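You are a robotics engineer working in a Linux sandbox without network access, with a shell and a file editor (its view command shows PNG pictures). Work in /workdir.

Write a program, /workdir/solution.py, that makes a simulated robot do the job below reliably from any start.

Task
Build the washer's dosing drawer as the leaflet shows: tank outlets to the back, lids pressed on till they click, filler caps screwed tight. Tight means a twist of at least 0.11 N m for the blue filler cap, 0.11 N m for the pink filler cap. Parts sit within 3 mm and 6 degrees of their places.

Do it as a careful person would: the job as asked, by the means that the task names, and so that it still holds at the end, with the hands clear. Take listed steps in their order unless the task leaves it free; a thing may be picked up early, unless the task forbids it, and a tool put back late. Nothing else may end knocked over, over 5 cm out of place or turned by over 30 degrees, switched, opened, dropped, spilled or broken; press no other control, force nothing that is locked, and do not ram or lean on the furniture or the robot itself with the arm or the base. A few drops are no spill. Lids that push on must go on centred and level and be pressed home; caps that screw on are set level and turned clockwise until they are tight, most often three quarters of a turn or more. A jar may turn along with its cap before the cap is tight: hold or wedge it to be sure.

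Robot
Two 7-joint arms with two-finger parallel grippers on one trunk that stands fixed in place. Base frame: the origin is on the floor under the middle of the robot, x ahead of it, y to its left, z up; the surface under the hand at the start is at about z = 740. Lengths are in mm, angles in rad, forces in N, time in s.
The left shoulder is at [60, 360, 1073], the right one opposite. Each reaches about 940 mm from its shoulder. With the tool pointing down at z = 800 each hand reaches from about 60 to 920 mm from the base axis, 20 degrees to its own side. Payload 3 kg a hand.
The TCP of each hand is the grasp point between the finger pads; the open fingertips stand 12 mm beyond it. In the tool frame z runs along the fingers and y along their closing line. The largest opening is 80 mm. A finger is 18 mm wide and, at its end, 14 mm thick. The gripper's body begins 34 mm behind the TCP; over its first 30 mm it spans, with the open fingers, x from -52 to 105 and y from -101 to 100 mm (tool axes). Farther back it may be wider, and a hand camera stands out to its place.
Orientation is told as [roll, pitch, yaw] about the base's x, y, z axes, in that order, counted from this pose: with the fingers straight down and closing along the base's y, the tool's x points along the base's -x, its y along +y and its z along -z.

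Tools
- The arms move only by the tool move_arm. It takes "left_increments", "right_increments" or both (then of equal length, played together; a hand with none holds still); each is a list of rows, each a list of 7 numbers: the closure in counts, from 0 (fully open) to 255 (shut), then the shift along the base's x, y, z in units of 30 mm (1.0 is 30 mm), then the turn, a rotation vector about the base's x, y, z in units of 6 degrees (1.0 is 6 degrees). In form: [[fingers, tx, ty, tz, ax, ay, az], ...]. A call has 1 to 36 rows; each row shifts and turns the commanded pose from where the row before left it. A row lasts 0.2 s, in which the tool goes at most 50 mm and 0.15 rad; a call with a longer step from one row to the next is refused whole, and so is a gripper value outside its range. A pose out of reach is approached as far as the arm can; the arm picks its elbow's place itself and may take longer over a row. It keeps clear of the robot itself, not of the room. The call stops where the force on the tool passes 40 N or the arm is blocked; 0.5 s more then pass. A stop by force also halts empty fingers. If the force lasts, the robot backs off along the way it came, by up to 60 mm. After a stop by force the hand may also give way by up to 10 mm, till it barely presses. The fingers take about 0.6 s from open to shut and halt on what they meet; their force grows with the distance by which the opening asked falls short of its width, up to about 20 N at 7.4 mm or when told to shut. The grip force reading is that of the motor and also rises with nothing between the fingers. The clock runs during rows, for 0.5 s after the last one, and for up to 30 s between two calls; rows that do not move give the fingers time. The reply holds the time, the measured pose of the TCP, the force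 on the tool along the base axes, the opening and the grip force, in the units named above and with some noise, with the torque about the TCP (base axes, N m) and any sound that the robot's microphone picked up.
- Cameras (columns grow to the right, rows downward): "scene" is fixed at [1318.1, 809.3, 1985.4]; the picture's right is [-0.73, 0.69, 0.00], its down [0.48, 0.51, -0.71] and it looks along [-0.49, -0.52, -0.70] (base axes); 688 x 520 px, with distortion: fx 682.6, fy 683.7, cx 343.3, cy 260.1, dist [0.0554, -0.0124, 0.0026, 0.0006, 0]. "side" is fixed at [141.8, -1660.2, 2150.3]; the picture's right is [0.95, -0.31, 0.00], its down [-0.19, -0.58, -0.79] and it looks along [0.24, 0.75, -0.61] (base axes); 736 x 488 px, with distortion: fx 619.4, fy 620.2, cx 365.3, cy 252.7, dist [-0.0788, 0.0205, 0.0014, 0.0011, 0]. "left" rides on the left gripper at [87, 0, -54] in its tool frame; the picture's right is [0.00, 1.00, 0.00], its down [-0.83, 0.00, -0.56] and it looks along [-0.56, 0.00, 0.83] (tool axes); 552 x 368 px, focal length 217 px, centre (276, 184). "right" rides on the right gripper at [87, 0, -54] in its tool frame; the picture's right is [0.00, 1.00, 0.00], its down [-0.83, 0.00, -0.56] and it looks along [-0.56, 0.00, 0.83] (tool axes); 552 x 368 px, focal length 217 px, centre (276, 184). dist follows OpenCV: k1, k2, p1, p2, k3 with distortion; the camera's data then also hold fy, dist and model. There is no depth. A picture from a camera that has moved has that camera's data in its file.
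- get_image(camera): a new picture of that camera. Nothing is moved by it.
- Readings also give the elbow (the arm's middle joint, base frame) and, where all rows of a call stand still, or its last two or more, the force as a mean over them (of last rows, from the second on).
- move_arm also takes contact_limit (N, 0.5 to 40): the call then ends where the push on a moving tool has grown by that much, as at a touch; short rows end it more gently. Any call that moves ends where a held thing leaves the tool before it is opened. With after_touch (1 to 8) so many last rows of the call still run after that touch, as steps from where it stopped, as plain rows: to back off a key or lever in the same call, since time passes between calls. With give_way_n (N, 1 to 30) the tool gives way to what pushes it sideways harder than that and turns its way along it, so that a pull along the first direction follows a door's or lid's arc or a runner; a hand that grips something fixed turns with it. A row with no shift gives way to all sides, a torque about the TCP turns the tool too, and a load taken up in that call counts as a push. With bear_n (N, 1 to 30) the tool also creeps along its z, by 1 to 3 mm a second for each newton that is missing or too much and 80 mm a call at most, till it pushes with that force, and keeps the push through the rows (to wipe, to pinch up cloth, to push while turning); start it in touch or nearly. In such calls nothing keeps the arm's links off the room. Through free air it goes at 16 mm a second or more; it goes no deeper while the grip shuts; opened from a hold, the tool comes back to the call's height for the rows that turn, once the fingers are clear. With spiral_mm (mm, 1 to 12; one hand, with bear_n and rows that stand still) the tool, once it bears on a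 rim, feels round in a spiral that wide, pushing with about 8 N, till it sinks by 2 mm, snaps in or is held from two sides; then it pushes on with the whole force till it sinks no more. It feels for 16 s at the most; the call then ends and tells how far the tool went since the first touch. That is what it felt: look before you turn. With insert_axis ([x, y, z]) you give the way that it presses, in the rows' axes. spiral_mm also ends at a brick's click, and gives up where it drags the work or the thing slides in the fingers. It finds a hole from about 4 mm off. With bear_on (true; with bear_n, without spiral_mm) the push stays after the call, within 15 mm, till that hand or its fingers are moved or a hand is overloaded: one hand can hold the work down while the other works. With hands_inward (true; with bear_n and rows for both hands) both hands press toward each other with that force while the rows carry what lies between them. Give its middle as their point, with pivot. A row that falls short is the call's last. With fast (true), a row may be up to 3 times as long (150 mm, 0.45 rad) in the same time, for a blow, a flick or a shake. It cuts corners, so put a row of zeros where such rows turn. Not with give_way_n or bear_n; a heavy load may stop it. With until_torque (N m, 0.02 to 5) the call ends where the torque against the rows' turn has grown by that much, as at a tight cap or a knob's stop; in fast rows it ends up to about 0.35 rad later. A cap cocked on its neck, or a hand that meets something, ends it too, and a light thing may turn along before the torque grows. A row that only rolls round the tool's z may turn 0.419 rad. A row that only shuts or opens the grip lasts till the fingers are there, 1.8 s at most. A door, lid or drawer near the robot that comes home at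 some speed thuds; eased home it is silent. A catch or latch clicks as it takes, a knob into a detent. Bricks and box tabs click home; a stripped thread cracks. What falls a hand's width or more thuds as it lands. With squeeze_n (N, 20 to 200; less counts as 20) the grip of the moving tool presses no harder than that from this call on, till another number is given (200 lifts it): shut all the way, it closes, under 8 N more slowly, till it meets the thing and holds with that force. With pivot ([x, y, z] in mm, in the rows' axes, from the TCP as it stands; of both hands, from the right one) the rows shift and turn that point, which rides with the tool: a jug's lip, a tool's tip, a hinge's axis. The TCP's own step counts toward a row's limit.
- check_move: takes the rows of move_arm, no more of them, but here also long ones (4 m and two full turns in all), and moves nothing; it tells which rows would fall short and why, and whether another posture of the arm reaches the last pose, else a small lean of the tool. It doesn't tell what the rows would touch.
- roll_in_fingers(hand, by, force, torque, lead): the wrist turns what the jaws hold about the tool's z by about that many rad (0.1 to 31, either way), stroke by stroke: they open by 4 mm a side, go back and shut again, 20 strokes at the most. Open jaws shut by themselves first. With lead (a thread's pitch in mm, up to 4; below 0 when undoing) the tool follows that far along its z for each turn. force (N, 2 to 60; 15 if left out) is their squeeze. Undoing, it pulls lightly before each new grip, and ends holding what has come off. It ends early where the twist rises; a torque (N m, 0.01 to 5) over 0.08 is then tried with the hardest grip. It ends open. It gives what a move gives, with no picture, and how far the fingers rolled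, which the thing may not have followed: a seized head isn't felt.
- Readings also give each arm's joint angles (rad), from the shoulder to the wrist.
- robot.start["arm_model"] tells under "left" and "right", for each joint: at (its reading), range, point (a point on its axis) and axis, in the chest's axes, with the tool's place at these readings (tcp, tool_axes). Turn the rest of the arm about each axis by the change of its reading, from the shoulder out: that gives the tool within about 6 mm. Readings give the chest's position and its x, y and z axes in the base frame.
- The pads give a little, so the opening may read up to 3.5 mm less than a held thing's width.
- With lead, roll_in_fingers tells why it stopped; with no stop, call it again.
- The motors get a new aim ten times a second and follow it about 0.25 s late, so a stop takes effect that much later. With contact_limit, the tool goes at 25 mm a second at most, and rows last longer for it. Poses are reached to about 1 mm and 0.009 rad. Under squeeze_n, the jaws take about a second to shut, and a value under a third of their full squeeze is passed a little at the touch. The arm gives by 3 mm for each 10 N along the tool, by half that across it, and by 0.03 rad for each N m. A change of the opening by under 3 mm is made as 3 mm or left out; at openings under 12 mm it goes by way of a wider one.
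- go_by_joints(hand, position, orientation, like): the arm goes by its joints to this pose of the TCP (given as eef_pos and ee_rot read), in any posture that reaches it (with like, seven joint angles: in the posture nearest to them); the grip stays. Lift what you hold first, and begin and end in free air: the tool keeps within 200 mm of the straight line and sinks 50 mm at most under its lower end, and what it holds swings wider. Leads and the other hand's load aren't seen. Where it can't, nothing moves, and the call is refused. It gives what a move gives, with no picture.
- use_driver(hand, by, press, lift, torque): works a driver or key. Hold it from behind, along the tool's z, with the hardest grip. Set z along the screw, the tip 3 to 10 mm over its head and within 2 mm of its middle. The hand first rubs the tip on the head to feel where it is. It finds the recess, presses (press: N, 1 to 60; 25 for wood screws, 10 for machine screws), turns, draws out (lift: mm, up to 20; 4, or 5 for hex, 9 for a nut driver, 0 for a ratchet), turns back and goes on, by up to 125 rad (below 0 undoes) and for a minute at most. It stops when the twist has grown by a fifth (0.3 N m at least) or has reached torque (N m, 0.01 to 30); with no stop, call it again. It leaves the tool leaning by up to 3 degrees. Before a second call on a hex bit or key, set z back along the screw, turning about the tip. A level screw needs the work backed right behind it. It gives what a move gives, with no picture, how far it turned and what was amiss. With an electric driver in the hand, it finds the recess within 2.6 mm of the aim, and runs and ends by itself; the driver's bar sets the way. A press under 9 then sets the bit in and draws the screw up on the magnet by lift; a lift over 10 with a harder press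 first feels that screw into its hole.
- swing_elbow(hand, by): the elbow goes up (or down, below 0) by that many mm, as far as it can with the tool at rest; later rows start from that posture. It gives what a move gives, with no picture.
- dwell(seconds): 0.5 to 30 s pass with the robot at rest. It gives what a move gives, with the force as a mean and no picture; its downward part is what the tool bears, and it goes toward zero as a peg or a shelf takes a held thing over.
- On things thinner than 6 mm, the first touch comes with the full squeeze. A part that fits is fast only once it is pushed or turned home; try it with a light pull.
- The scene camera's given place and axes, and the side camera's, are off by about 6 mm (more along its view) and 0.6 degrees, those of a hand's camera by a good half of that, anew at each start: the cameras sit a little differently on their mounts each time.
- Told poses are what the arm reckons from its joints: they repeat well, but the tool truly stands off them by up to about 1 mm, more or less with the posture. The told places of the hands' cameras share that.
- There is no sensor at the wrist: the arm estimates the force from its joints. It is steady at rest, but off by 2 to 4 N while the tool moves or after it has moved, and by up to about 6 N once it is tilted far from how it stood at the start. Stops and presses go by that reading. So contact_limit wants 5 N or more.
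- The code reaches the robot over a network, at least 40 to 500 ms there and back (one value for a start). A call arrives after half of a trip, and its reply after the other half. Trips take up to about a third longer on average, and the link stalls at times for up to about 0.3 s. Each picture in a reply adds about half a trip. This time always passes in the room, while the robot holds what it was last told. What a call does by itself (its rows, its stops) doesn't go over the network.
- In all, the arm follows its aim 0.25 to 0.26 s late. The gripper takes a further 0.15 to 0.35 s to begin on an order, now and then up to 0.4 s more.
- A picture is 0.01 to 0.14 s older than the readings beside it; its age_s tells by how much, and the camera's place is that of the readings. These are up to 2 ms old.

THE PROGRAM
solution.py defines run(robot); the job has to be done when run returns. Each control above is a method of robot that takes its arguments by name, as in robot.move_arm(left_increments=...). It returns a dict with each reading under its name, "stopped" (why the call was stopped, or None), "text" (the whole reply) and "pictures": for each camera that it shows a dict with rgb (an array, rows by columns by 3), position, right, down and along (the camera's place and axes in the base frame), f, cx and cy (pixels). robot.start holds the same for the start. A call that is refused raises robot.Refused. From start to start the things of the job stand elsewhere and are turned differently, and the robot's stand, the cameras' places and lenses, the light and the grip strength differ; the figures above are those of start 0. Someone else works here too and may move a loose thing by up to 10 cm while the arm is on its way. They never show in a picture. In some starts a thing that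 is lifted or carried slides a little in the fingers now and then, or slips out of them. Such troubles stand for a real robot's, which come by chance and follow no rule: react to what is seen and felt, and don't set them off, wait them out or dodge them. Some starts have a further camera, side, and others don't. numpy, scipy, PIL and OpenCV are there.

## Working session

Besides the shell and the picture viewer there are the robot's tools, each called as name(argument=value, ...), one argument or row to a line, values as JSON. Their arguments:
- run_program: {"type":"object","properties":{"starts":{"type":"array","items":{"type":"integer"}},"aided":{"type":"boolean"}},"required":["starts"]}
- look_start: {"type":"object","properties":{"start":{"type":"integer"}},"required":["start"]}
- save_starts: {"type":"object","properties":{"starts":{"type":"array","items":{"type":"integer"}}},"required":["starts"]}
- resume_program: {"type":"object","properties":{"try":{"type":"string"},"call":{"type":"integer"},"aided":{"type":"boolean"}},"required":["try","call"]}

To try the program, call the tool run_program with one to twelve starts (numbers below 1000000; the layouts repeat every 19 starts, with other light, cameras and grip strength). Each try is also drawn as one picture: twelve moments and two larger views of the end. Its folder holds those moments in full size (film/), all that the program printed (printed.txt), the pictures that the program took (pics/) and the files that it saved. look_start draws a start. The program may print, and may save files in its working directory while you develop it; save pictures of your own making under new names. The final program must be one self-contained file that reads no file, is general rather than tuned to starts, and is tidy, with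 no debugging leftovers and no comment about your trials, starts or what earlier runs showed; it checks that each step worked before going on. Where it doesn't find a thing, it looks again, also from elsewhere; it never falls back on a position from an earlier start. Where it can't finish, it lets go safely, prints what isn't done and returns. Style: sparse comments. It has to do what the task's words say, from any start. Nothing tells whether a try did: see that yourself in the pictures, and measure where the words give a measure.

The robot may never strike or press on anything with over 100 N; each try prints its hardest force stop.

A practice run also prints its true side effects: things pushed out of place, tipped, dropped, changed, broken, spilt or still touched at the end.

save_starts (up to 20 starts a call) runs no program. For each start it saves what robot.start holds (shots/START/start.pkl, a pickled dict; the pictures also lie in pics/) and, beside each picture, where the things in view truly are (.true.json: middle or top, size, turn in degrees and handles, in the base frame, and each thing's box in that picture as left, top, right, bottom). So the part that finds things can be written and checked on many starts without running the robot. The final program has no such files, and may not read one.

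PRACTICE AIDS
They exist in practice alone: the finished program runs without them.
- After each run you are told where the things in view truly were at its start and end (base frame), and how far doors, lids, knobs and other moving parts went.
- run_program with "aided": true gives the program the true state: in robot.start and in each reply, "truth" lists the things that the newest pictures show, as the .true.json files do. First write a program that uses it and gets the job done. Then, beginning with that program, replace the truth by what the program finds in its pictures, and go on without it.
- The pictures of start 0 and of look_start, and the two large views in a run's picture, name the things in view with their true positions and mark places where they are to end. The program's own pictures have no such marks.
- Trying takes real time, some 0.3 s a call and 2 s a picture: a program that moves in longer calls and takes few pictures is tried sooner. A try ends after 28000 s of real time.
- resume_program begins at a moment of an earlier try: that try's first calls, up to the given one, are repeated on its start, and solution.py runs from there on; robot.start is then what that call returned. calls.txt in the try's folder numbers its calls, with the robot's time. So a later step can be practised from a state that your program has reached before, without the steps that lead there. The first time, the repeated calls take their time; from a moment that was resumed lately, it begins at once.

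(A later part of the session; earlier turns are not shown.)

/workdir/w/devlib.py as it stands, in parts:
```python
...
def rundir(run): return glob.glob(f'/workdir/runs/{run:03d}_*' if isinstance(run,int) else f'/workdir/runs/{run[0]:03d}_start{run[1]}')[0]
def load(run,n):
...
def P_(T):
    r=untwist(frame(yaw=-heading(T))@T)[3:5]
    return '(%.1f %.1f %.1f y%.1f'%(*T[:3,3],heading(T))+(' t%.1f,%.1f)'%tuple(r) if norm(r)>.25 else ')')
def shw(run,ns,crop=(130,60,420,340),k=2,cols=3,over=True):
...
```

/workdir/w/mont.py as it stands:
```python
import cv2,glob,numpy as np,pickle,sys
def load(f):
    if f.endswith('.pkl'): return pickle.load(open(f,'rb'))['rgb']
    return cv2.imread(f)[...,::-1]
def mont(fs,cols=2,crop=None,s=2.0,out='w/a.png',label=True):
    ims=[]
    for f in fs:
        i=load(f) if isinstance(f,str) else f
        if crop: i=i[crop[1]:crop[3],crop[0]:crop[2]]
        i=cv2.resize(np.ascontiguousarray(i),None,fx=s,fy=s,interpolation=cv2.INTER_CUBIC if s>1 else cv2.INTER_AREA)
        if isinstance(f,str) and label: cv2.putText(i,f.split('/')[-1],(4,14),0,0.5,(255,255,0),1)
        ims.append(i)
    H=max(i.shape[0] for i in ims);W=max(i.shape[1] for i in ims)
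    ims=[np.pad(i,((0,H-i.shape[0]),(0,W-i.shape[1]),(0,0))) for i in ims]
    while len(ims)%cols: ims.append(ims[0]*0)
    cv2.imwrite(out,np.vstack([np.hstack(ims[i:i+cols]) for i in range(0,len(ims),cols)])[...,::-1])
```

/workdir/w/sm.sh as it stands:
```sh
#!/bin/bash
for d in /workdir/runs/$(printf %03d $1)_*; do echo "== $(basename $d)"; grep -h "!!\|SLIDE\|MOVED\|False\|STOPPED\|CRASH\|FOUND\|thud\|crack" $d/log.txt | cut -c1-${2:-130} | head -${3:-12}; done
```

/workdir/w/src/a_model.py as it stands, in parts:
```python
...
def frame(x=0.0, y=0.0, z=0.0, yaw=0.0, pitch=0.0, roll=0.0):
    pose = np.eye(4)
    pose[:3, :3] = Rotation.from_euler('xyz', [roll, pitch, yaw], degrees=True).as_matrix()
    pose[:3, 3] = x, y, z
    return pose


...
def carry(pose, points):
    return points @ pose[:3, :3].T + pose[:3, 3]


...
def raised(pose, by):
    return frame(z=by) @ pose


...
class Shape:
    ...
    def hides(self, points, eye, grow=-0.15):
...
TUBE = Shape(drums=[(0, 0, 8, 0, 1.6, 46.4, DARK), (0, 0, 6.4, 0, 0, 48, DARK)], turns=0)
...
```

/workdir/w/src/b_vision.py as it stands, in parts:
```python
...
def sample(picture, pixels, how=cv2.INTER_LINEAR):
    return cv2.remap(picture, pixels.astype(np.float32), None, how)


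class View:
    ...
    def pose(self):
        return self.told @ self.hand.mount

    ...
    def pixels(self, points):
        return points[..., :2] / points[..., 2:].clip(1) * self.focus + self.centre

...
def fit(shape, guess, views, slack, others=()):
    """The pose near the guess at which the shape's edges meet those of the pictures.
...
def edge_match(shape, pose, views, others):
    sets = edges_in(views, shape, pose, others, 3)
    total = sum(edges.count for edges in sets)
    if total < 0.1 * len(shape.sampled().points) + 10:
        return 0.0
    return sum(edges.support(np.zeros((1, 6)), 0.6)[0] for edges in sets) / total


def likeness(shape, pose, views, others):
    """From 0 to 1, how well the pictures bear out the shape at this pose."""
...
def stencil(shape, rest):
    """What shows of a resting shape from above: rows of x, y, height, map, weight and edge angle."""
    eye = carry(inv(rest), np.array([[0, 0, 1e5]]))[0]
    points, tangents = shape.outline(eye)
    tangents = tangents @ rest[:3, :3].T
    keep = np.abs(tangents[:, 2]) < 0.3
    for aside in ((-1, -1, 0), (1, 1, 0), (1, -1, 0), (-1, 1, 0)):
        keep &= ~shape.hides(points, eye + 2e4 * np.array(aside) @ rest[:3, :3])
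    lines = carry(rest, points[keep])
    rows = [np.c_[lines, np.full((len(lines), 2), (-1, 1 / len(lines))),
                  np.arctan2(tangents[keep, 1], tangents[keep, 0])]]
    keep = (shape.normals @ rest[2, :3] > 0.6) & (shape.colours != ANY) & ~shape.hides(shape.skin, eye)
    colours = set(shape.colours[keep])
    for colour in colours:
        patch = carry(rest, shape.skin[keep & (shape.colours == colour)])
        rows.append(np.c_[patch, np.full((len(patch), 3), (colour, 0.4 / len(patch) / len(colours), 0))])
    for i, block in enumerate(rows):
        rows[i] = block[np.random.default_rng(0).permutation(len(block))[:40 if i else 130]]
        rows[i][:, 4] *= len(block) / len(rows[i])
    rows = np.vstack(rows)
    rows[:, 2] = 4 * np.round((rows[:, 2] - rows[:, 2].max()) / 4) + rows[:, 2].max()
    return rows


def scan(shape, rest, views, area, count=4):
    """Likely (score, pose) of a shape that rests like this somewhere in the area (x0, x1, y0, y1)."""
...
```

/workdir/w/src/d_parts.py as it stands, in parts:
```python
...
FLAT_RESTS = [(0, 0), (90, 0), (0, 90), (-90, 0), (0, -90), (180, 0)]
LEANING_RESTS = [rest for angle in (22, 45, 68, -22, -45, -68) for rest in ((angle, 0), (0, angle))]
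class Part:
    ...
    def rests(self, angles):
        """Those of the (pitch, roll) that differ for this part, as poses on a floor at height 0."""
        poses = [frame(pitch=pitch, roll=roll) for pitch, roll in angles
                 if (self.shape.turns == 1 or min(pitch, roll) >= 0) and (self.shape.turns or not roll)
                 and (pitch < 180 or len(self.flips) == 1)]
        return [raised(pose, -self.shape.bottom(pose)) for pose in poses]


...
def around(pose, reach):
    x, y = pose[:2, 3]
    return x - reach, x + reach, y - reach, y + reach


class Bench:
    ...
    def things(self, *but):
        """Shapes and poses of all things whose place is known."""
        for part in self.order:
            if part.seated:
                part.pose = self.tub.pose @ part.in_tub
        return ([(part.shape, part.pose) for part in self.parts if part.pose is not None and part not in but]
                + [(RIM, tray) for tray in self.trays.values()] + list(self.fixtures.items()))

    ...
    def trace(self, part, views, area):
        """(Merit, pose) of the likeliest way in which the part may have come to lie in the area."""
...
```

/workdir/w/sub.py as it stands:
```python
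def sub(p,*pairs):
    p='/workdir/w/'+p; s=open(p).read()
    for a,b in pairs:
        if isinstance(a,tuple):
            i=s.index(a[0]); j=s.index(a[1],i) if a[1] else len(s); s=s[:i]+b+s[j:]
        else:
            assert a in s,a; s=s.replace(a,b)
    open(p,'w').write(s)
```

run_program(
  starts=[8,10,12,3],
)

```text
start 8: the program ran to its end; ended at 686 s after 313 calls; force stops 0; side effects: none; picture: runs/024_start8/film.png
truly, at the start (base frame, mm): drawer tub middle [781.0, 113.0, 758.0], turned 93.0 degrees; blue tank middle [814.0, 310.0, 774.0], turned -73.0 degrees; filter tube middle [709.0, 451.0, 768.0], turned -73.0 degrees; level float middle [764.0, 464.0, 752.0], turned -73.0 degrees; pink tank middle [739.0, -134.0, 774.0], turned -80.0 degrees; filter tube middle [709.0, -309.0, 768.0], turned -80.0 degrees; level float middle [765.0, -294.0, 752.0], turned -80.0 degrees; gel flap middle [858.0, -131.0, 768.0], turned -80.0 degrees; drawer front middle [911.0, 420.0, 779.0], turned -73.0 degrees; blue tank lid middle [782.0, 390.0, 755.0], turned -73.0 degrees; blue filler cap middle [825.0, 482.0, 751.0], turned -73.0 degrees; pink tank lid middle [747.0, -220.0, 755.0], turned -80.0 degrees; pink filler cap middle [827.0, -283.0, 751.0], turned -80.0 degrees; softener parts tray middle [787.0, -205.0, 748.0], turned -80.0 degrees; detergent parts tray middle [825.0, 394.0, 746.0], turned -73.0 degrees
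truly, at the end (base frame, mm): drawer tub middle [691.0, 94.0, 758.0], turned -91.0 degrees; blue tank middle [704.0, 155.0, 774.0], turned -90.0 degrees; pink tank middle [703.0, 33.0, 774.0], turned -90.0 degrees; gel flap middle [677.0, 94.0, 768.0], turned -91.0 degrees; drawer front middle [607.0, 95.0, 776.0], turned -91.0 degrees; blue tank lid middle [697.0, 155.0, 811.0], turned -90.0 degrees; blue filler cap middle [697.0, 155.0, 820.0], turned 62.0 degrees; pink tank lid middle [696.0, 33.0, 811.0], turned -90.0 degrees; pink filler cap middle [696.0, 33.0, 820.0], turned 72.0 degrees; detergent parts tray middle [825.0, 394.0, 746.0], turned -73.0 degrees; softener parts tray middle [787.0, -205.0, 748.0], turned -80.0 degrees
truly, parts that move: green mailer front wall turns from 90 (shut) to 0 (open) degrees: 0 at the start, 0 to 0 on the way, 0 at the end
The drawer is built.
t 686.0 calls 313 pics 70 cpu 134

start 10: the program ran to its end; ended at 640 s after 305 calls; force stops 0; side effects: none; picture: runs/024_start10/film.png
truly, at the start (base frame, mm): drawer tub middle [729.0, 17.0, 758.0], turned 60.0 degrees; blue tank middle [726.0, 240.0, 774.0], turned -83.0 degrees; filter tube middle [647.0, 398.0, 768.0], turned -83.0 degrees; level float middle [704.0, 400.0, 752.0], turned -83.0 degrees; pink tank middle [685.0, -190.0, 774.0], turned -91.0 degrees; filter tube middle [623.0, -355.0, 768.0], turned -91.0 degrees; level float middle [673.0, -358.0, 752.0], turned -167.0 degrees; gel flap middle [803.0, -210.0, 768.0], turned -91.0 degrees; drawer front middle [841.0, 332.0, 779.0], turned -83.0 degrees; blue tank lid middle [709.0, 324.0, 755.0], turned -83.0 degrees; blue filler cap middle [766.0, 408.0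, 751.0], turned -83.0 degrees; pink tank lid middle [677.0, -276.0, 755.0], turned -91.0 degrees; pink filler cap middle [727.0, -347.0, 751.0], turned -8.0 degrees; detergent parts tray middle [751.0, 321.0, 746.0], turned -83.0 degrees; softener parts tray middle [719.0, -268.0, 748.0], turned -91.0 degrees
truly, at the end (base frame, mm): drawer tub middle [668.0, 29.0, 758.0], turned -90.0 degrees; blue tank middle [681.0, 90.0, 774.0], turned -90.0 degrees; filter tube middle [710.0, 90.0, 772.0], turned -120.0 degrees; level float middle [642.0, 91.0, 756.0], turned -160.0 degrees; pink tank middle [681.0, -32.0, 774.0], turned -90.0 degrees; filter tube middle [710.0, -31.0, 772.0], turned -58.0 degrees; level float middle [642.0, -31.0, 756.0], turned -16.0 degrees; gel flap middle [654.0, 29.0, 768.0], turned -90.0 degrees; drawer front middle [584.0, 30.0, 776.0], turned -90.0 degrees; blue tank lid middle [674.0, 90.0, 811.0], turned -90.0 degrees; blue filler cap middle [674.0, 90.0, 820.0], turned 67.0 degrees; pink tank lid middle [674.0, -32.0, 811.0], turned -90.0 degrees; pink filler cap middle [674.0, -32.0, 820.0], turned 173.0 degrees; softener parts tray middle [719.0, -268.0, 748.0], turned -91.0 degrees; detergent parts tray middle [751.0, 321.0, 746.0], turned -83.0 degrees
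The drawer is built.
t 640.2 calls 305 pics 67 cpu 130

start 12: the program ran to its end; ended at 2404 s after 769 calls; force stops 0; side effects: none; picture: runs/024_start12/film.png
truly, at the start (base frame, mm): drawer tub middle [664.0, 1.0, 758.0], turned 157.0 degrees; blue tank middle [661.0, 209.0, 774.0], turned -71.0 degrees; filter tube middle [550.0, 347.0, 768.0], turned -71.0 degrees; level float middle [605.0, 361.0, 752.0], turned -71.0 degrees; pink tank middle [570.0, -242.0, 774.0], turned -86.0 degrees; filter tube middle [520.0, -412.0, 768.0], turned -86.0 degrees; level float middle [577.0, -404.0, 752.0], turned -86.0 degrees; gel flap middle [689.0, -253.0, 768.0], turned -86.0 degrees; drawer front middle [754.0, 324.0, 779.0], turned -71.0 degrees; blue tank lid middle [626.0, 288.0, 755.0], turned -71.0 degrees; blue filler cap middle [665.0, 382.0, 751.0], turned -71.0 degrees; pink tank lid middle [568.0, -329.0, 755.0], turned -86.0 degrees; pink filler cap middle [661.0, -399.0, 751.0], turned 133.0 degrees; softener parts tray middle [609.0, -318.0, 748.0], turned -86.0 degrees; detergent parts tray middle [669.0, 294.0, 746.0], turned -71.0 degrees
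truly, at the end (base frame, mm): drawer tub middle [578.0, -13.0, 758.0], turned -90.0 degrees; blue tank middle [590.0, 48.0, 774.0], turned -90.0 degrees; filter tube middle [605.0, 178.0, 752.0], turned -177.0 degrees; level float middle [551.0, 48.0, 756.0], turned -147.0 degrees; pink tank middle [591.0, -74.0, 774.0], turned -90.0 degrees; filter tube middle [520.0, -412.0, 768.0], turned -86.0 degrees; level float middle [577.0, -404.0, 752.0], turned -86.0 degrees; gel flap middle [564.0, -13.0, 768.0], turned -90.0 degrees; drawer front middle [754.0, 324.0, 779.0], turned -71.0 degrees; blue tank lid middle [626.0, 288.0, 755.0], turned -71.0 degrees; blue filler cap middle [665.0, 382.0, 751.0], turned -71.0 degrees; pink tank lid middle [568.0, -329.0, 755.0], turned -86.0 degrees; pink filler cap middle [661.0, -399.0, 751.0], turned 133.0 degrees; softener parts tray middle [609.0, -318.0, 748.0], turned -86.0 degrees; detergent parts tray middle [669.0, 294.0, 746.0], turned -71.0 degrees
truly, parts that move: green mailer left front ear turns from 90 (shut) to 0 (open) degrees: -0 at the start, -0 to -0 on the way, -0 at the end; green mailer front wall turns from 90 (shut) to 0 (open) degrees: 0 at the start, 0 to 0 on the way, 0 at the end
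Setback: the filter tube of the blue tank does not go in.
Setback: the filter tube of the blue tank was not found.
Setback: the filter tube of the blue tank was not found.
Setback: the filter tube of the blue tank was not found.
Setback: the filter tube of the blue tank was not found.
Setback: the filter tube of the blue tank was not found.
Setback: the filter tube of the blue tank was not found.
Stopping: too many setbacks.
Not done: filter tube of the blue tank, float of the pink tank, filter tube of the pink tank, blue lid, pink lid, blue filler cap, pink filler cap, drawer front
t 2404.2 calls 769 pics 303 cpu 890

start 3: the program ran to its end; ended at 698 s after 301 calls; force stops 0; side effects: none; picture: runs/024_start3/film.png
truly, at the start (base frame, mm): drawer tub middle [759.0, 37.0, 758.0], turned -49.0 degrees; blue tank middle [690.0, 242.0, 774.0], turned -83.0 degrees; filter tube middle [610.0, 400.0, 768.0], turned -83.0 degrees; level float middle [667.0, 402.0, 752.0], turned -83.0 degrees; pink tank middle [690.0, -192.0, 774.0], turned -90.0 degrees; filter tube middle [630.0, -358.0, 768.0], turned -90.0 degrees; level float middle [687.0, -354.0, 752.0], turned -90.0 degrees; gel flap middle [809.0, -210.0, 768.0], turned -90.0 degrees; drawer front middle [805.0, 334.0, 779.0], turned -83.0 degrees; blue tank lid middle [673.0, 326.0, 755.0], turned -83.0 degrees; blue filler cap middle [730.0, 410.0, 751.0], turned -83.0 degrees; pink tank lid middle [683.0, -278.0, 755.0], turned -90.0 degrees; pink filler cap middle [750.0, -354.0, 751.0], turned -90.0 degrees; softener parts tray middle [725.0, -270.0, 748.0], turned -90.0 degrees; detergent parts tray middle [715.0, 323.0, 746.0], turned -83.0 degrees
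truly, at the end (base frame, mm): drawer tub middle [658.0, 25.0, 758.0], turned -91.0 degrees; blue tank middle [672.0, 85.0, 774.0], turned -91.0 degrees; filter tube middle [701.0, 85.0, 772.0], turned -117.0 degrees; level float middle [632.0, 86.0, 756.0], turned -143.0 degrees; pink tank middle [669.0, -37.0, 774.0], turned -91.0 degrees; filter tube middle [697.0, -37.0, 772.0], turned -14.0 degrees; level float middle [629.0, -36.0, 756.0], turned -45.0 degrees; gel flap middle [644.0, 25.0, 768.0], turned -91.0 degrees; drawer front middle [574.0, 27.0, 776.0], turned -91.0 degrees; blue tank lid middle [665.0, 85.0, 811.0], turned -91.0 degrees; blue filler cap middle [665.0, 85.0, 820.0], turned 66.0 degrees; pink tank lid middle [662.0, -37.0, 811.0], turned -91.0 degrees; pink filler cap middle [662.0, -37.0, 820.0], turned 61.0 degrees; detergent parts tray middle [715.0, 323.0, 746.0], turned -83.0 degrees; softener parts tray middle [725.0, -270.0, 748.0], turned -90.0 degrees
The drawer is built.
t 698.0 calls 301 pics 65 cpu 124
```

```bash
cd /workdir; w/sm.sh 24 140 8; grep -n "filter tube of the blue" runs/024_start12/log.txt | head -5; awk '/grip filter tube of the blue/{f=1} f' runs/024_start12/log.txt | head -95 | cut -c1-150
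```

```text
== 024_start10
== 024_start12
 127    SLIDE filter tube of the blue tank (0.8 0.0 -49.1 y15.0) -> (-1.7 -1.0 -47.2 y15.0 t-0.8,-2.0)
 143    SLIDE filter tube of the blue tank (-1.7 -1.0 -47.2 y15.0 t-0.8,-2.0) -> (-0.5 -0.5 -46.0 y15.0 t-1.8,-7.7)
 171 !! place Trouble the filter tube of the blue tank does not go in
 269 !! search Trouble the filter tube of the blue tank was not found
 364 !! search Trouble the filter tube of the blue tank was not found
 459   find filter tube of the pink tank False (520.9 -411.9 744.0 y-0.0) 0.34/0.18 [166, 167, 168]
 471 !! search Trouble the filter tube of the blue tank was not found
 573 !! search Trouble the filter tube of the blue tank was not found
== 024_start3
== 024_start8
  90   MOVED pink tank [ 27.2 -14.2   0. ]
15:  14   find filter tube of the blue tank True (549.1 346.9 744.0 y-0.0) 0.63/0.33 [1, 2, 3, 4, 5, 6]
112: 117   grip filter tube of the blue tank l (549.1 346.9 794.0 y-15.0) hold (0.0 0.0 50.0 y-15.0) 30
114: 120   find filter tube of the blue tank True (550.3 347.1 744.0 y0.0) 0.83/0.40 [33]
118: 125   pick ok ['filter tube of the blue tank'] t=260
121: 127    SLIDE filter tube of the blue tank (0.8 0.0 -49.1 y15.0) -> (-1.7 -1.0 -47.2 y15.0 t-0.8,-2.0)
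 117   grip filter tube of the blue tank l (549.1 346.9 794.0 y-15.0) hold (0.0 0.0 50.0 y-15.0) 30
 120    pic 33 l (549.8 347.9 843.5 y-14.7)
 120   find filter tube of the blue tank True (550.3 347.1 744.0 y0.0) 0.83/0.40 [33]
 123    play l 7 [8] (549.7 346.6 793.1 y-14.8) e [-0.6 -0.5 -0.9]
 124    shut 14.8 (549.6 347.0 793.1 y-14.9 t-0.3,0.1)
 125    pic 34 l (549.6 347.0 793.1 y-14.9 t-0.3,0.1)
 125   pick ok ['filter tube of the blue tank'] t=260
 127    pic 35 l (617.3 49.9 826.7 y-44.2)
 127   find tub True (582.5 -13.0 740.1 y-89.3) 0.52/0.11 [35]
 127    SLIDE filter tube of the blue tank (0.8 0.0 -49.1 y15.0) -> (-1.7 -1.0 -47.2 y15.0 t-0.8,-2.0)
 127   sight filter tube of the blue tank seat (617.8 48.1 748.1 y-89.5)
 129    pic 36 l (620.5 45.8 824.5 y-44.5 t0.2,2.3)
 129   find tub True (582.5 -12.8 740.1 y-89.4) 0.52/0.00 [36]
 129   sight filter tube of the blue tank seat (617.8 48.3 748.2 y-89.5)
 132    play l 10 [8] (620.7 46.4 816.3 y-44.5 t0.2,2.3) STOP
 133    play l 10 [12] (620.5 46.3 815.3 y-44.5 t0.2,1.6) STOP
 136    pic 37 l (620.4 46.2 825.9 y-44.5 t0.2,2.3)
 136   find tub True (583.2 -13.4 740.1 y-89.9) 0.51/0.28 [37]
 136   sight filter tube of the blue tank seat (619.0 47.9 748.2 y-89.6)
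 139    play l 10 [8] (623.6 44.8 817.4 y-44.5 t0.2,2.3) STOP
 140    play l 10 [12] (624.3 44.3 816.5 y-44.5 t0.2,2.3) STOP
 143    pic 38 l (622.3 46.0 824.8 y-44.5 t0.2,2.3)
 143   find tub True (583.9 -13.5 740.1 y-90.0) 0.49/0.00 [38]
 143    SLIDE filter tube of the blue tank (-1.7 -1.0 -47.2 y15.0 t-0.8,-2.0) -> (-0.5 -0.5 -46.0 y15.0 t-1.8,-7.7)
 143   sight filter tube of the blue tank seat (619.9 47.7 748.2 y-89.7)
 145    pic 39 l (625.3 43.2 823.9 y-45.1 t-0.5,7.7)
 145   find tub True (583.7 -13.6 740.2 y-89.8) 0.47/0.22 [39]
 145   sight filter tube of the blue tank seat (619.5 47.5 748.2 y-89.7)
 148    play l 10 [8] (624.0 44.3 816.4 y-44.6 t-0.1,8.1) STOP
 149    play l 10 [12] (624.3 44.1 816.2 y-44.6 t-0.1,8.0) STOP
 152    pic 40 l (624.3 43.6 823.1 y-44.6 t-0.1,8.0)
 152   find tub True (583.7 -13.4 740.2 y-89.7) 0.52/0.25 [40]
 152   sight filter tube of the blue tank seat (619.3 47.6 748.2 y-89.7)
 155    play l 10 [8] (625.1 42.9 817.1 y-44.8 t-0.6,8.0) STOP
 156    play l 10 [12] (625.5 42.8 815.7 y-44.9 t-0.7,7.6) STOP
 159    pic 41 l (625.0 43.2 824.1 y-44.5 t-0.4,8.0)
 159   find tub True (583.1 -13.6 740.2 y-89.8) 0.55/0.00 [41]
 159   sight filter tube of the blue tank seat (618.9 47.1 748.3 y-89.8)
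 162    play l 10 [8] (627.5 39.8 817.4 y-44.9 t0.0,7.9) STOP
 163    play l 10 [12] (627.8 39.7 817.3 y-44.9 t0.1,7.5) STOP
 166    pic 42 l (624.5 42.8 823.6 y-45.0 t-0.3,7.9)
 166   find tub True (583.4 -13.8 740.3 y-89.8) 0.54/0.00 [42]
 166   sight filter tube of the blue tank seat (619.1 46.9 748.4 y-89.9)
 169    play l 10 [8] (621.9 44.8 816.7 y-45.1 t-0.6,8.2) STOP
 170    play l 10 [12] (622.4 44.7 816.2 y-45.0 t-0.3,7.8) STOP
 171 !! place Trouble the filter tube of the blue tank does not go in
 175    play l 9 [8] (610.2 172.0 796.2 y-85.8 t-0.2,8.0) STOP
 176    play l 5 [8] (610.3 172.3 796.2 y-85.7 t-0.2,8.0) STOP
 178   put_down ok [] t=340
 182    pic 43 l (609.3 181.1 955.5 y70.3)
 184    pic 44 l (610.8 179.3 954.8 y-25.5 t-0.1,0.2)
 186    pic 45 l (608.3 179.6 954.9 y-120.2)
 186   find blue lid True (625.5 289.0 744.0 y-70.8) 0.73/0.46 [43, 44, 45]
 186   trace filter tube of the blue tank 0.21 (688.3 314.1 799.8 y-156.0 t0.0,-49.9) [43, 44, 45] 8s
 188    pic 46 l (545.0 189.4 955.3 y70.3)
 190    pic 47 l (546.6 187.8 955.5 y-25.1)
 192    pic 48 l (545.3 186.7 954.9 y-120.1)
 192   find blue lid True (625.9 289.2 744.0 y-70.8) 0.79/0.49 [46, 47, 48]
 192   trace filter tube of the blue tank 0.19 (667.8 268.7 779.5 y171.7 t-0.0,-2.0) [46, 47, 48] 8s
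 194    pic 49 l (716.6 190.0 955.8 y70.4)
 196    pic 50 l (716.2 186.8 955.7 y-25.2 t-0.4,0.0)
 198    pic 51 l (715.1 186.8 955.2 y-120.1)
 198   find blue lid True (625.1 288.6 744.0 y-70.8) 0.69/0.43 [49, 50, 51]
 198   find drawer front True (753.5 324.4 744.0 y-71.0) 0.60/0.49 [49, 50, 51]
 198   trace filter tube of the blue tank 0.31 (622.3 84.7 746.2 y83.6 t0.0,-44.1) [49, 50, 51] 9s
 200    pic 52 l (628.9 93.6 882.9 y70.5)
 202    pic 53 l (644.1 57.1 883.8 y-25.4)
 204    pic 54 l (607.4 45.5 883.1 y-120.0)
 204   trace filter tube of the blue tank 0.15 (605.5 127.6 784.9 y85.5 t0.0,-86.5) [52, 53, 54] 4s
 207    pic 55 r (545.6 -12.4 955.7 y-70.3 t-0.3,-0.4)
 209    pic 56 r (547.2 -11.6 956.5 y25.1 t0.1,0.2)
 211    pic 57 r (544.9 -10.6 954.9 y120.5 t0.5,0.2)
 211   find tub True (583.2 -13.6 740.2 y-89.7) 0.54/0.26 [55, 56, 57]
 211   trace filter tube of the blue tank 0.27 (654.1 -14.6 749.2 y9.0 t-0.0,-44.5) [55, 56, 57] 9s
 214    pic 58 l (545.5 389.6 955.5 y70.0 t-0.3,-0.1)
 216    pic 59 l (546.6 387.2 955.2 y-25.1)
 218    pic 60 l (545.7 387.2 954.8 y-120.2 t-0.0,-0.3)
 218   find blue lid True (626.6 288.2 744.0 y-70.8) 0.70/0.40 [58, 59, 60]
 218   find blue filler cap True (665.1 382.5 744.0 y-0.0) 0.69/0.28 [58, 59, 60]
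 218   trace filter tube of the blue tank 0.14 (706.2 423.3 796.7 y21.2 t0.0,-85.7) [58, 59, 60] 9s
 221    pic 61 r (716.5 -12.6 955.3 y-70.2 t-0.4,-0.1)
 223    pic 62 r (716.3 -11.9 955.3 y25.4)
 225    pic 63 r (715.6 -10.1 954.5 y120.0 t0.2,0.3)
 225   find tub True (582.8 -13.4 740.2 y-89.7) 0.50/0.24 [61, 62, 63]
 225   trace filter tube of the blue tank 0.19 (605.1 108.5 741.7 y-103.3 t0.0,-24.8) [61, 62, 63] 9s
 228    pic 64 l (715.1 389.7 956.3 y70.3)
 230    pic 65 l (716.7 387.2 954.4 y-25.3)
 232    pic 66 l (714.3 387.0 956.2 y-120.0 t0.0,-0.3)
 232   find blue lid True (625.5 287.5 744.0 y-70.9) 0.75/0.43 [64, 65, 66]
 232   find blue filler cap True (663.9 381.6 744.0 y-0.0) 0.65/0.36 [64, 65, 66]
 232   find drawer front True (753.9 323.4 744.0 y-70.9) 0.69/0.52 [64, 65, 66]
 232   trace filter tube of the blue tank 0.32 (744.1 304.4 766.7 y-156.8 t0.0,-46.3) [64, 65, 66] 9s
 234    pic 67 l (769.6 335.9 902.9 y70.3 t-0.2,0.3)
 236    pic 68 l (784.3 300.8 902.9 y-25.2)
 238    pic 69 l (746.7 288.2 903.2 y-119.9)
```

```bash
cd /workdir/w; cat devlib.py; export OMP_NUM_THREADS=1; python3 - <<'E'
exec(open('/workdir/w/devlib.py').read())
shw((24,12),[34,35,36,39,42,43,44,45],None,1,2)
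E
```

```text
import sys,glob,json,pickle,time,numpy as np,cv2
sys.path.insert(0,'/workdir/w')
from mont import mont
np.set_printoptions(suppress=True,precision=2,linewidth=200)
def source(): return '\n\n'.join(open(f).read() for f in sorted(glob.glob('/workdir/w/src/[a-z]_*.py')))
for f in sorted(glob.glob('/workdir/w/src/[a-z]_*.py')): exec(compile(open(f).read(),f,'exec'))
SH={'drawer tub':(TUB,5.8),'blue tank':(tank_shape(BLUE),-7.5),'pink tank':(tank_shape(PINK),-7.5),'blue tank lid':(lid_shape(BLUE),0),'pink tank lid':(lid_shape(PINK),0),
 'blue filler cap':(cap_shape(BLUE),0),'pink filler cap':(cap_shape(PINK),0),'level float':(FLOAT,0),'filter tube':(TUBE,0),'gel flap':(FLAP,0),'drawer front':(FRONT,-.3)}
def truepose(t):
    return frame(*t['centre'][:2],t['foot_top_z'][0],t['yaw'])@frame(0,SH[t['name']][1])
def truths(k):
    th={}
    for f in glob.glob(f'/workdir/shots/{k}/pics/*.true.json'):
        for t in json.load(open(f))['things']:
            if t['name'] in SH: th[t['name'],tuple(t['centre'])]=t
    return [(t['name'],SH[t['name']][0],truepose(t)) for t in th.values()]
def draw(v,items,k=2,col=(0,255,0)):
    im=cv2.resize(v.rgb,None,fx=k,fy=k,interpolation=cv2.INTER_CUBIC)
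    for sh,T in items:
        P,uv,n=v.edges(sh,T,[o for o in items if o[1] is not T])
        for u in (uv+.5)*k-.5: im[int(round(u[1])),int(round(u[0]))]=col; im[int(round(u[1])),int(round(u[0]))+1]=col
    return im
class FakeRobot:
    start=pickle.load(open('/workdir/shots/0/start.pkl','rb'))
    class Refused(Exception): pass
def rundir(run): return glob.glob(f'/workdir/runs/{run:03d}_*' if isinstance(run,int) else f'/workdir/runs/{run[0]:03d}_start{run[1]}')[0]
def load(run,n):
    d=pickle.load(open(rundir(run)+f'/v{n:03d}.pkl','rb'))
    J=Job(FakeRobot); h=J.hands[d['side']=='right']; h.pose=h.goal=d['pose']; h.opening=d['opening']; h.mount=d['mount']; h.hold=d['hold']
    J.trays=d.get('trays',{}); h.seen_hold=d.get('seen')
    if d.get('holder') is not None: J.fixtures[HOLDER]=d['holder']
    for p,(name,st) in zip(J.parts,d['parts'].items()):
        p.pose,p.seated=st[:2]
        if name==d['load']: h.load=p
    J.d=d
    return J,h,View(d['pic'],h)
def P_(T):
    r=untwist(frame(yaw=-heading(T))@T)[3:5]
    return '(%.1f %.1f %.1f y%.1f'%(*T[:3,3],heading(T))+(' t%.1f,%.1f)'%tuple(r) if norm(r)>.25 else ')')
def shw(run,ns,crop=(130,60,420,340),k=2,cols=3,over=True):
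    ims=[]
    for n in ns:
        if isinstance(n,tuple): run,n=n
        J,h,v=load(run,n); im=draw(v,J.things() if over else [],k)
        if crop: im=im[crop[1]*k:crop[3]*k,crop[0]*k:crop[2]*k].copy()
        cv2.putText(im,str(n),(4,16),0,.6,(255,255,0),2); ims.append(im)
    mont(ims,cols,None,1,'/workdir/w/a.png')
```

View /workdir/w/a.png

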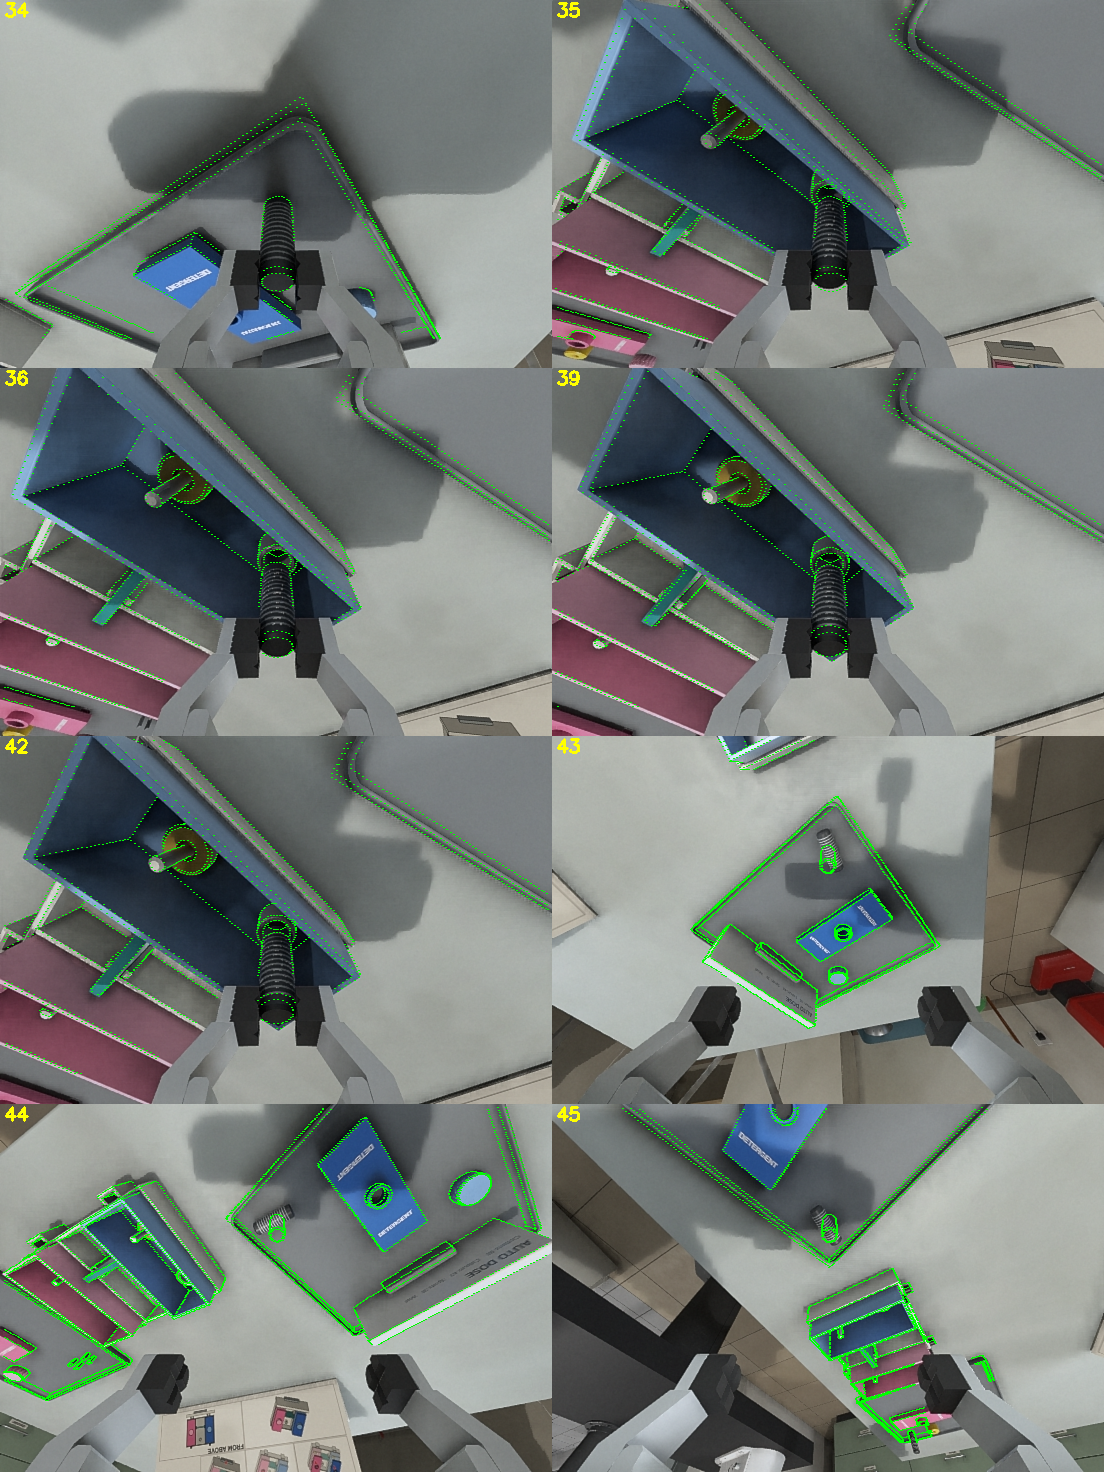

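```bash
cd /workdir/w; export OMP_NUM_THREADS=1; python3 - <<'E'
exec(open('/workdir/w/devlib.py').read())
shw((24,12),[34,35,36,38,42],(240,150,316,315),4,5,False)
E
```

```text
(no output)
```

View /workdir/w/a.png

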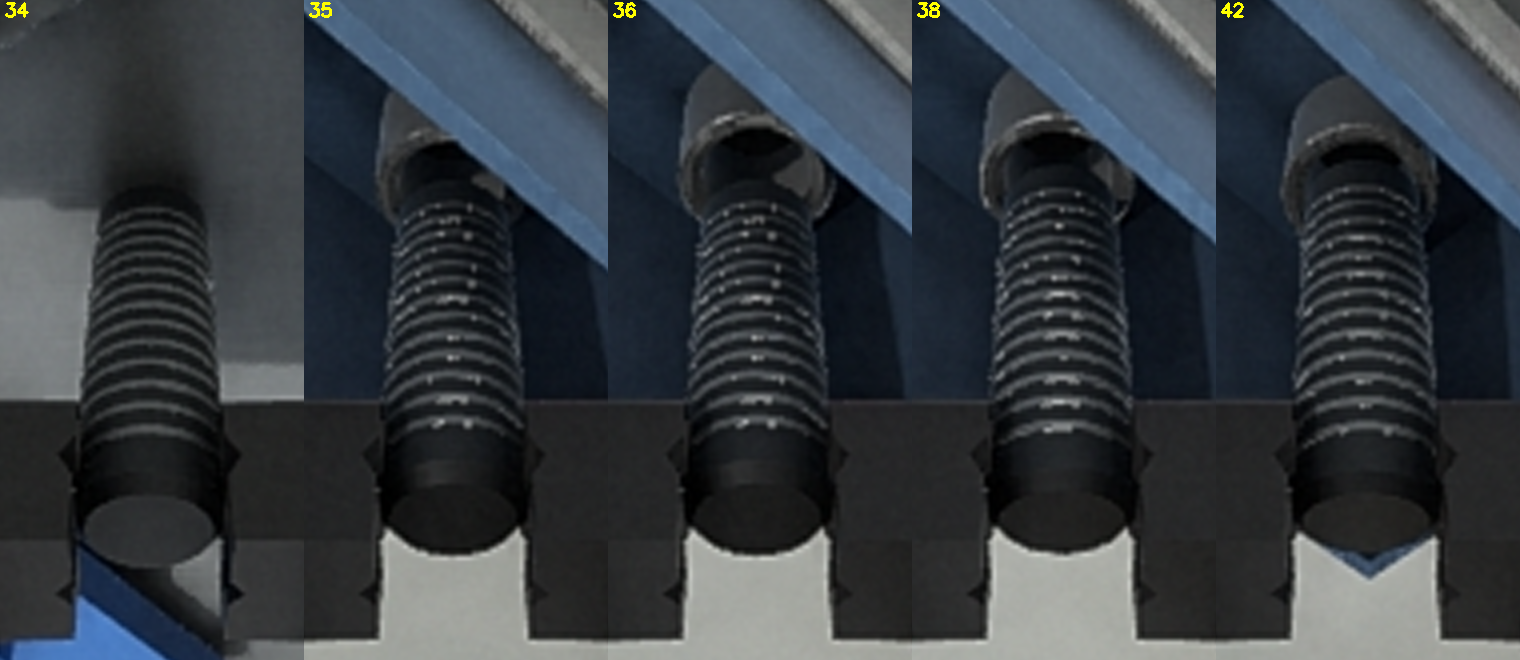

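```bash
cd /workdir/w; export OMP_NUM_THREADS=1; cat > /tmp/r1.py <<'E'
exec(open('/workdir/w/devlib.py').read())
import re
ims=[]
for run in [(24,12),(24,8),(24,10),(24,3)]:
    L=open(rundir(run)+'/log.txt').read().splitlines()
    for i,l in enumerate(L):
        if 'pick ok' in l and 'tube' in l:
            n=int(L[i-1].split()[2]); J,h,v=load(run,n)
            T=h.pose@inv(h.hold)
            T=frame(*h.load.pose[:2,3],744)
            eye=(inv(T)@v.pose)[:3,3]; a0=np.arctan2(eye[1],eye[0])
            z=np.arange(0,48,.1)
            prof=0
            for da in np.radians([-20,-10,0,10,20]):
                P=np.c_[8*np.cos(a0+da)+0*z,8*np.sin(a0+da)+0*z,z]
                uv=v.pixels(carry(inv(v.pose)@T,P))
                prof=prof+sample(v.rgb.astype(np.float32),uv[None],cv2.INTER_CUBIC)[0].mean(1)/5
            pk=[i for i in range(8,len(z)-8) if prof[i]==prof[i-8:i+9].max() and prof[i]>prof[i-8:i+9].min()+10]
            print(run,n,z[pk])
for n in (43,44,45):
    J,h,v=load((24,12),n)
    u=v.pixels(carry(inv(v.pose),np.array([[605,178,752.]])))[0].astype(int)
    ims.append(cv2.resize(v.rgb[u[1]-35:u[1]+35,u[0]-35:u[0]+35],None,fx=5,fy=5,interpolation=cv2.INTER_CUBIC))
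mont(ims,3,None,1,'/workdir/w/a.png')
E
python3 /tmp/r1.py
```

```text
(24, 12) 34 [ 6.7  9.7 12.7 15.6 18.5 21.4 24.4 27.3 30.2 33.1 36.1 39.  42. ]
(24, 8) 37 [10.5 13.4 16.3 19.3 22.  25.  28.  30.9 33.9 36.7 39.6 42.6]
(24, 8) 45 [19.  21.9 24.8 27.8 30.7 33.7 36.5 39.4 42.5]
(24, 10) 34 [ 7.3 10.2 13.1 16.1 18.9 21.8 24.8 27.7 30.6 33.6 36.5 39.5 42.4]
(24, 10) 42 [ 6.2  9.3 12.1 15.3 18.2 21.1 24.2 27.  29.8 32.7 35.7 38.7 41.9]
(24, 3) 34 [10.  12.9 15.8 18.8 21.7 24.6 27.5 30.4 33.4 36.3 39.2 42.1]
(24, 3) 42 [ 6.7  9.8 12.8 15.6 18.6 21.5 24.4 27.4 30.4 33.2 36.3 39.2 42.1]
```

View /workdir/w/a.png

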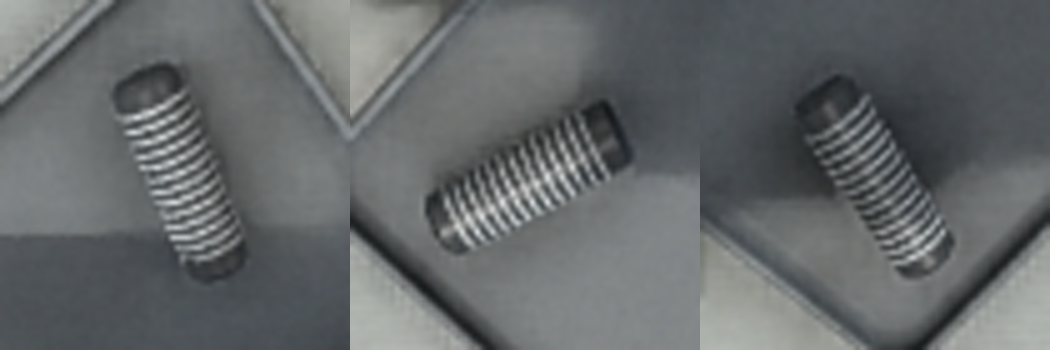

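```bash
cd /workdir/w; export OMP_NUM_THREADS=1; grep -h SLIDE ../runs/02[0-4]*/log.txt /dev/null | cut -c1-140; grep -l SLIDE ../runs/02[0-4]*/log.txt; cat > /tmp/r2.py <<'E'
exec(open('/workdir/w/devlib.py').read())
for ns in ((43,44,45),(46,47,48),(49,50,51),(52,53,54)):
    L=[load((24,12),n) for n in ns]; J=L[-1][0]; views=[l[2] for l in L]; part=J.tubes[0]
    oth=J.things(part)
    best=[]
    for yaw in range(0,180,10):
        g=frame(605,178,752,yaw,90)@frame(z=-24)
        p=fit(TUBE,g,views,(1,2,2,3,1,1),oth); best.append((edge_match(TUBE,p,views,oth),likeness(TUBE,p,views,oth),P_(p@frame(z=24)),yaw))
    print(ns,max(best))
E
python3 /tmp/r2.py
```

```text
 210    SLIDE pink lid (0.2 0.0 -17.1 y90.0) -> (-0.0 -0.2 -23.7 y89.9)
  52    SLIDE gel flap (0.6 0.0 -46.7 y90.0) -> (1.4 -0.2 -46.7 y90.1 t-1.2,0.0)
 127    SLIDE filter tube of the blue tank (0.8 0.0 -49.1 y15.0) -> (-1.7 -1.0 -47.2 y15.0 t-0.8,-2.0)
 143    SLIDE filter tube of the blue tank (-1.7 -1.0 -47.2 y15.0 t-0.8,-2.0) -> (-0.5 -0.5 -46.0 y15.0 t-1.8,-7.7)
../runs/022_start10/log.txt
../runs/022_start14/log.txt
../runs/024_start12/log.txt
(43, 44, 45) (np.float64(0.597984592670465), np.float64(0.4720694496343209), '(604.4 178.0 752.2 y92.8 t-0.0,90.0)', 90)
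(46, 47, 48) (np.float64(0.5866199861200707), np.float64(0.5052015579791994), '(604.7 178.3 752.1 y92.7 t0.0,90.3)', 90)
(49, 50, 51) (np.float64(0.5375918647034773), np.float64(0.41291410208020785), '(604.1 177.6 752.6 y93.9 t-0.0,90.1)', 100)
(52, 53, 54) (np.float64(0.6406335540343095), np.float64(0.5840404540707609), '(603.9 178.4 751.9 y93.1 t-0.0,89.8)', 90)
```

```bash
cd /workdir/w; export OMP_NUM_THREADS=1; cat > /tmp/r3.py <<'E'
exec(open('/workdir/w/devlib.py').read())
for ns in ((43,44,45),):
    L=[load((24,12),n) for n in ns]; J=L[-1][0]; views=[l[2] for l in L]; part=J.tubes[0]
    print([P_(r) for r in part.rests(FLAT_RESTS+LEANING_RESTS)])
    rest=part.rests([(90,0)])[0]
    for lv in (742,751):
        print([(round(float(s),2),P_(p@frame(z=24))) for s,p in scan(TUBE,raised(rest,lv),views,around(frame(605,178),140),5)])
    print([(round(float(s),2),P_(p@frame(z=24))) for s,p in scan(TUBE,raised(rest,744),views,around(frame(605,178),30),2)])
    print(stencil(TUBE,rest)[:,3].tolist().count(-1), stencil(TUBE,rest)[:12])
E
python3 /tmp/r3.py
```

```text
['(0.0 0.0 0.0 y0.0)', '(0.0 0.0 8.0 y0.0 t0.0,90.0)', '(0.0 0.0 2.4 y0.0 t0.0,22.0)', '(0.0 0.0 4.5 y0.0 t0.0,45.0)', '(0.0 0.0 6.8 y0.0 t0.0,68.0)']
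[(0.92, '(560.5 266.6 750.0 y26.2 t0.0,90.0)'), (0.91, '(555.5 283.3 750.0 y-168.8 t0.0,90.0)'), (0.89, '(554.5 286.7 750.0 y11.2 t0.0,90.0)'), (0.86, '(561.5 267.3 750.0 y-168.8 t0.0,90.0)'), (0.86, '(602.6 162.1 750.0 y-86.3 t0.0,90.0)')]
[(0.81, '(560.5 262.7 759.0 y11.2 t0.0,90.0)'), (0.8, '(635.8 294.0 759.0 y30.0 t0.0,90.0)'), (0.79, '(559.8 263.8 759.0 y-165.0 t-0.0,90.0)'), (0.79, '(636.2 294.0 759.0 y-150.0 t-0.0,90.0)'), (0.78, '(564.5 250.6 759.0 y26.2 t0.0,90.0)')]
[(0.81, '(609.2 166.8 752.0 y-75.0 t0.0,90.0)'), (0.79, '(598.8 225.2 752.0 y105.0 t0.0,90.0)')]
8 [[46.4   0.84 15.96 -1.    0.12 -1.57]
 [-0.    0.84 15.96 -1.    0.12 -1.57]
 [46.4  -0.84 15.96 -1.    0.12 -1.57]
 [48.    0.84 15.96 -1.    0.12 -1.57]
 [-0.   -0.84 15.96 -1.    0.12 -1.57]
 [ 1.6   0.84 15.96 -1.    0.12 -1.57]
 [ 1.6  -0.84 15.96 -1.    0.12 -1.57]
 [48.   -0.84 15.96 -1.    0.12 -1.57]
 [33.96 -0.   15.96  1.    0.01  0.  ]
 [ 9.07 -0.   15.96  1.    0.01  0.  ]
 [19.02 -0.   15.96  1.    0.01  0.  ]
 [19.02 -3.72 15.96  1.    0.01  0.  ]]
```

```bash
cd /workdir/w; export OMP_NUM_THREADS=1; python3 - <<'E'
exec(open('/workdir/w/sub.py').read())
sub('src/b_vision.py',("keep &= ~shape.hides(points, eye + 2e4 * np.array(aside) @ rest[:3, :3])","keep &= ~shape.hides(points, eye + 2e4 * np.array(aside) @ rest[:3, :3], -0.4)"))
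E
python3 /tmp/r3.py | head -5; cat > /tmp/r4.py <<'E'
exec(open('/workdir/w/devlib.py').read())
for ns in ((43,44,45),(46,47,48),(49,50,51),(52,53,54)):
    L=[load((24,12),n) for n in ns]; J=L[-1][0]; views=[l[2] for l in L]; part=J.tubes[0]
    m,p=J.trace(part,views,around(frame(620,160),140)); print(ns,round(m,2),P_(p@frame(z=24)))
E
python3 /tmp/r4.py
```

```text
['(0.0 0.0 0.0 y0.0)', '(0.0 0.0 8.0 y0.0 t0.0,90.0)', '(0.0 0.0 2.4 y0.0 t0.0,22.0)', '(0.0 0.0 4.5 y0.0 t0.0,45.0)', '(0.0 0.0 6.8 y0.0 t0.0,68.0)']
[(0.81, '(735.3 332.7 750.0 y108.7 t-0.0,90.0)'), (0.77, '(554.7 269.3 750.0 y-71.3 t-0.0,90.0)'), (0.76, '(555.3 266.7 750.0 y108.7 t-0.0,90.0)'), (0.74, '(507.3 322.7 750.0 y108.7 t-0.0,90.0)'), (0.73, '(513.3 304.7 750.0 y108.7 t-0.0,90.0)')]
[(0.86, '(554.7 267.3 759.0 y-71.3 t-0.0,90.0)'), (0.84, '(555.3 266.7 759.0 y108.7 t-0.0,90.0)'), (0.81, '(725.3 336.7 759.0 y108.7 t-0.0,90.0)'), (0.78, '(731.3 320.7 759.0 y108.7 t-0.0,90.0)'), (0.76, '(735.3 308.7 759.0 y108.7 t-0.0,90.0)')]
[(0.63, '(606.3 144.3 752.0 y-161.3 t-0.0,90.0)'), (0.54, '(620.5 152.7 752.0 y11.2 t0.0,90.0)')]
52 [[18.91 -8.    7.96 -1.    0.02  0.  ]
(43, 44, 45) 0.33 (555.2 266.6 759.5 y-70.7 t-0.0,-89.4)
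(46, 47, 48) 0.49 (695.4 290.5 801.4 y-65.6 t-0.0,-85.3)
(49, 50, 51) 0.36 (556.9 263.2 761.3 y109.8 t0.0,-88.9)
(52, 53, 54) 0.32 (735.3 249.7 777.3 y17.7 t0.0,-56.8)
```

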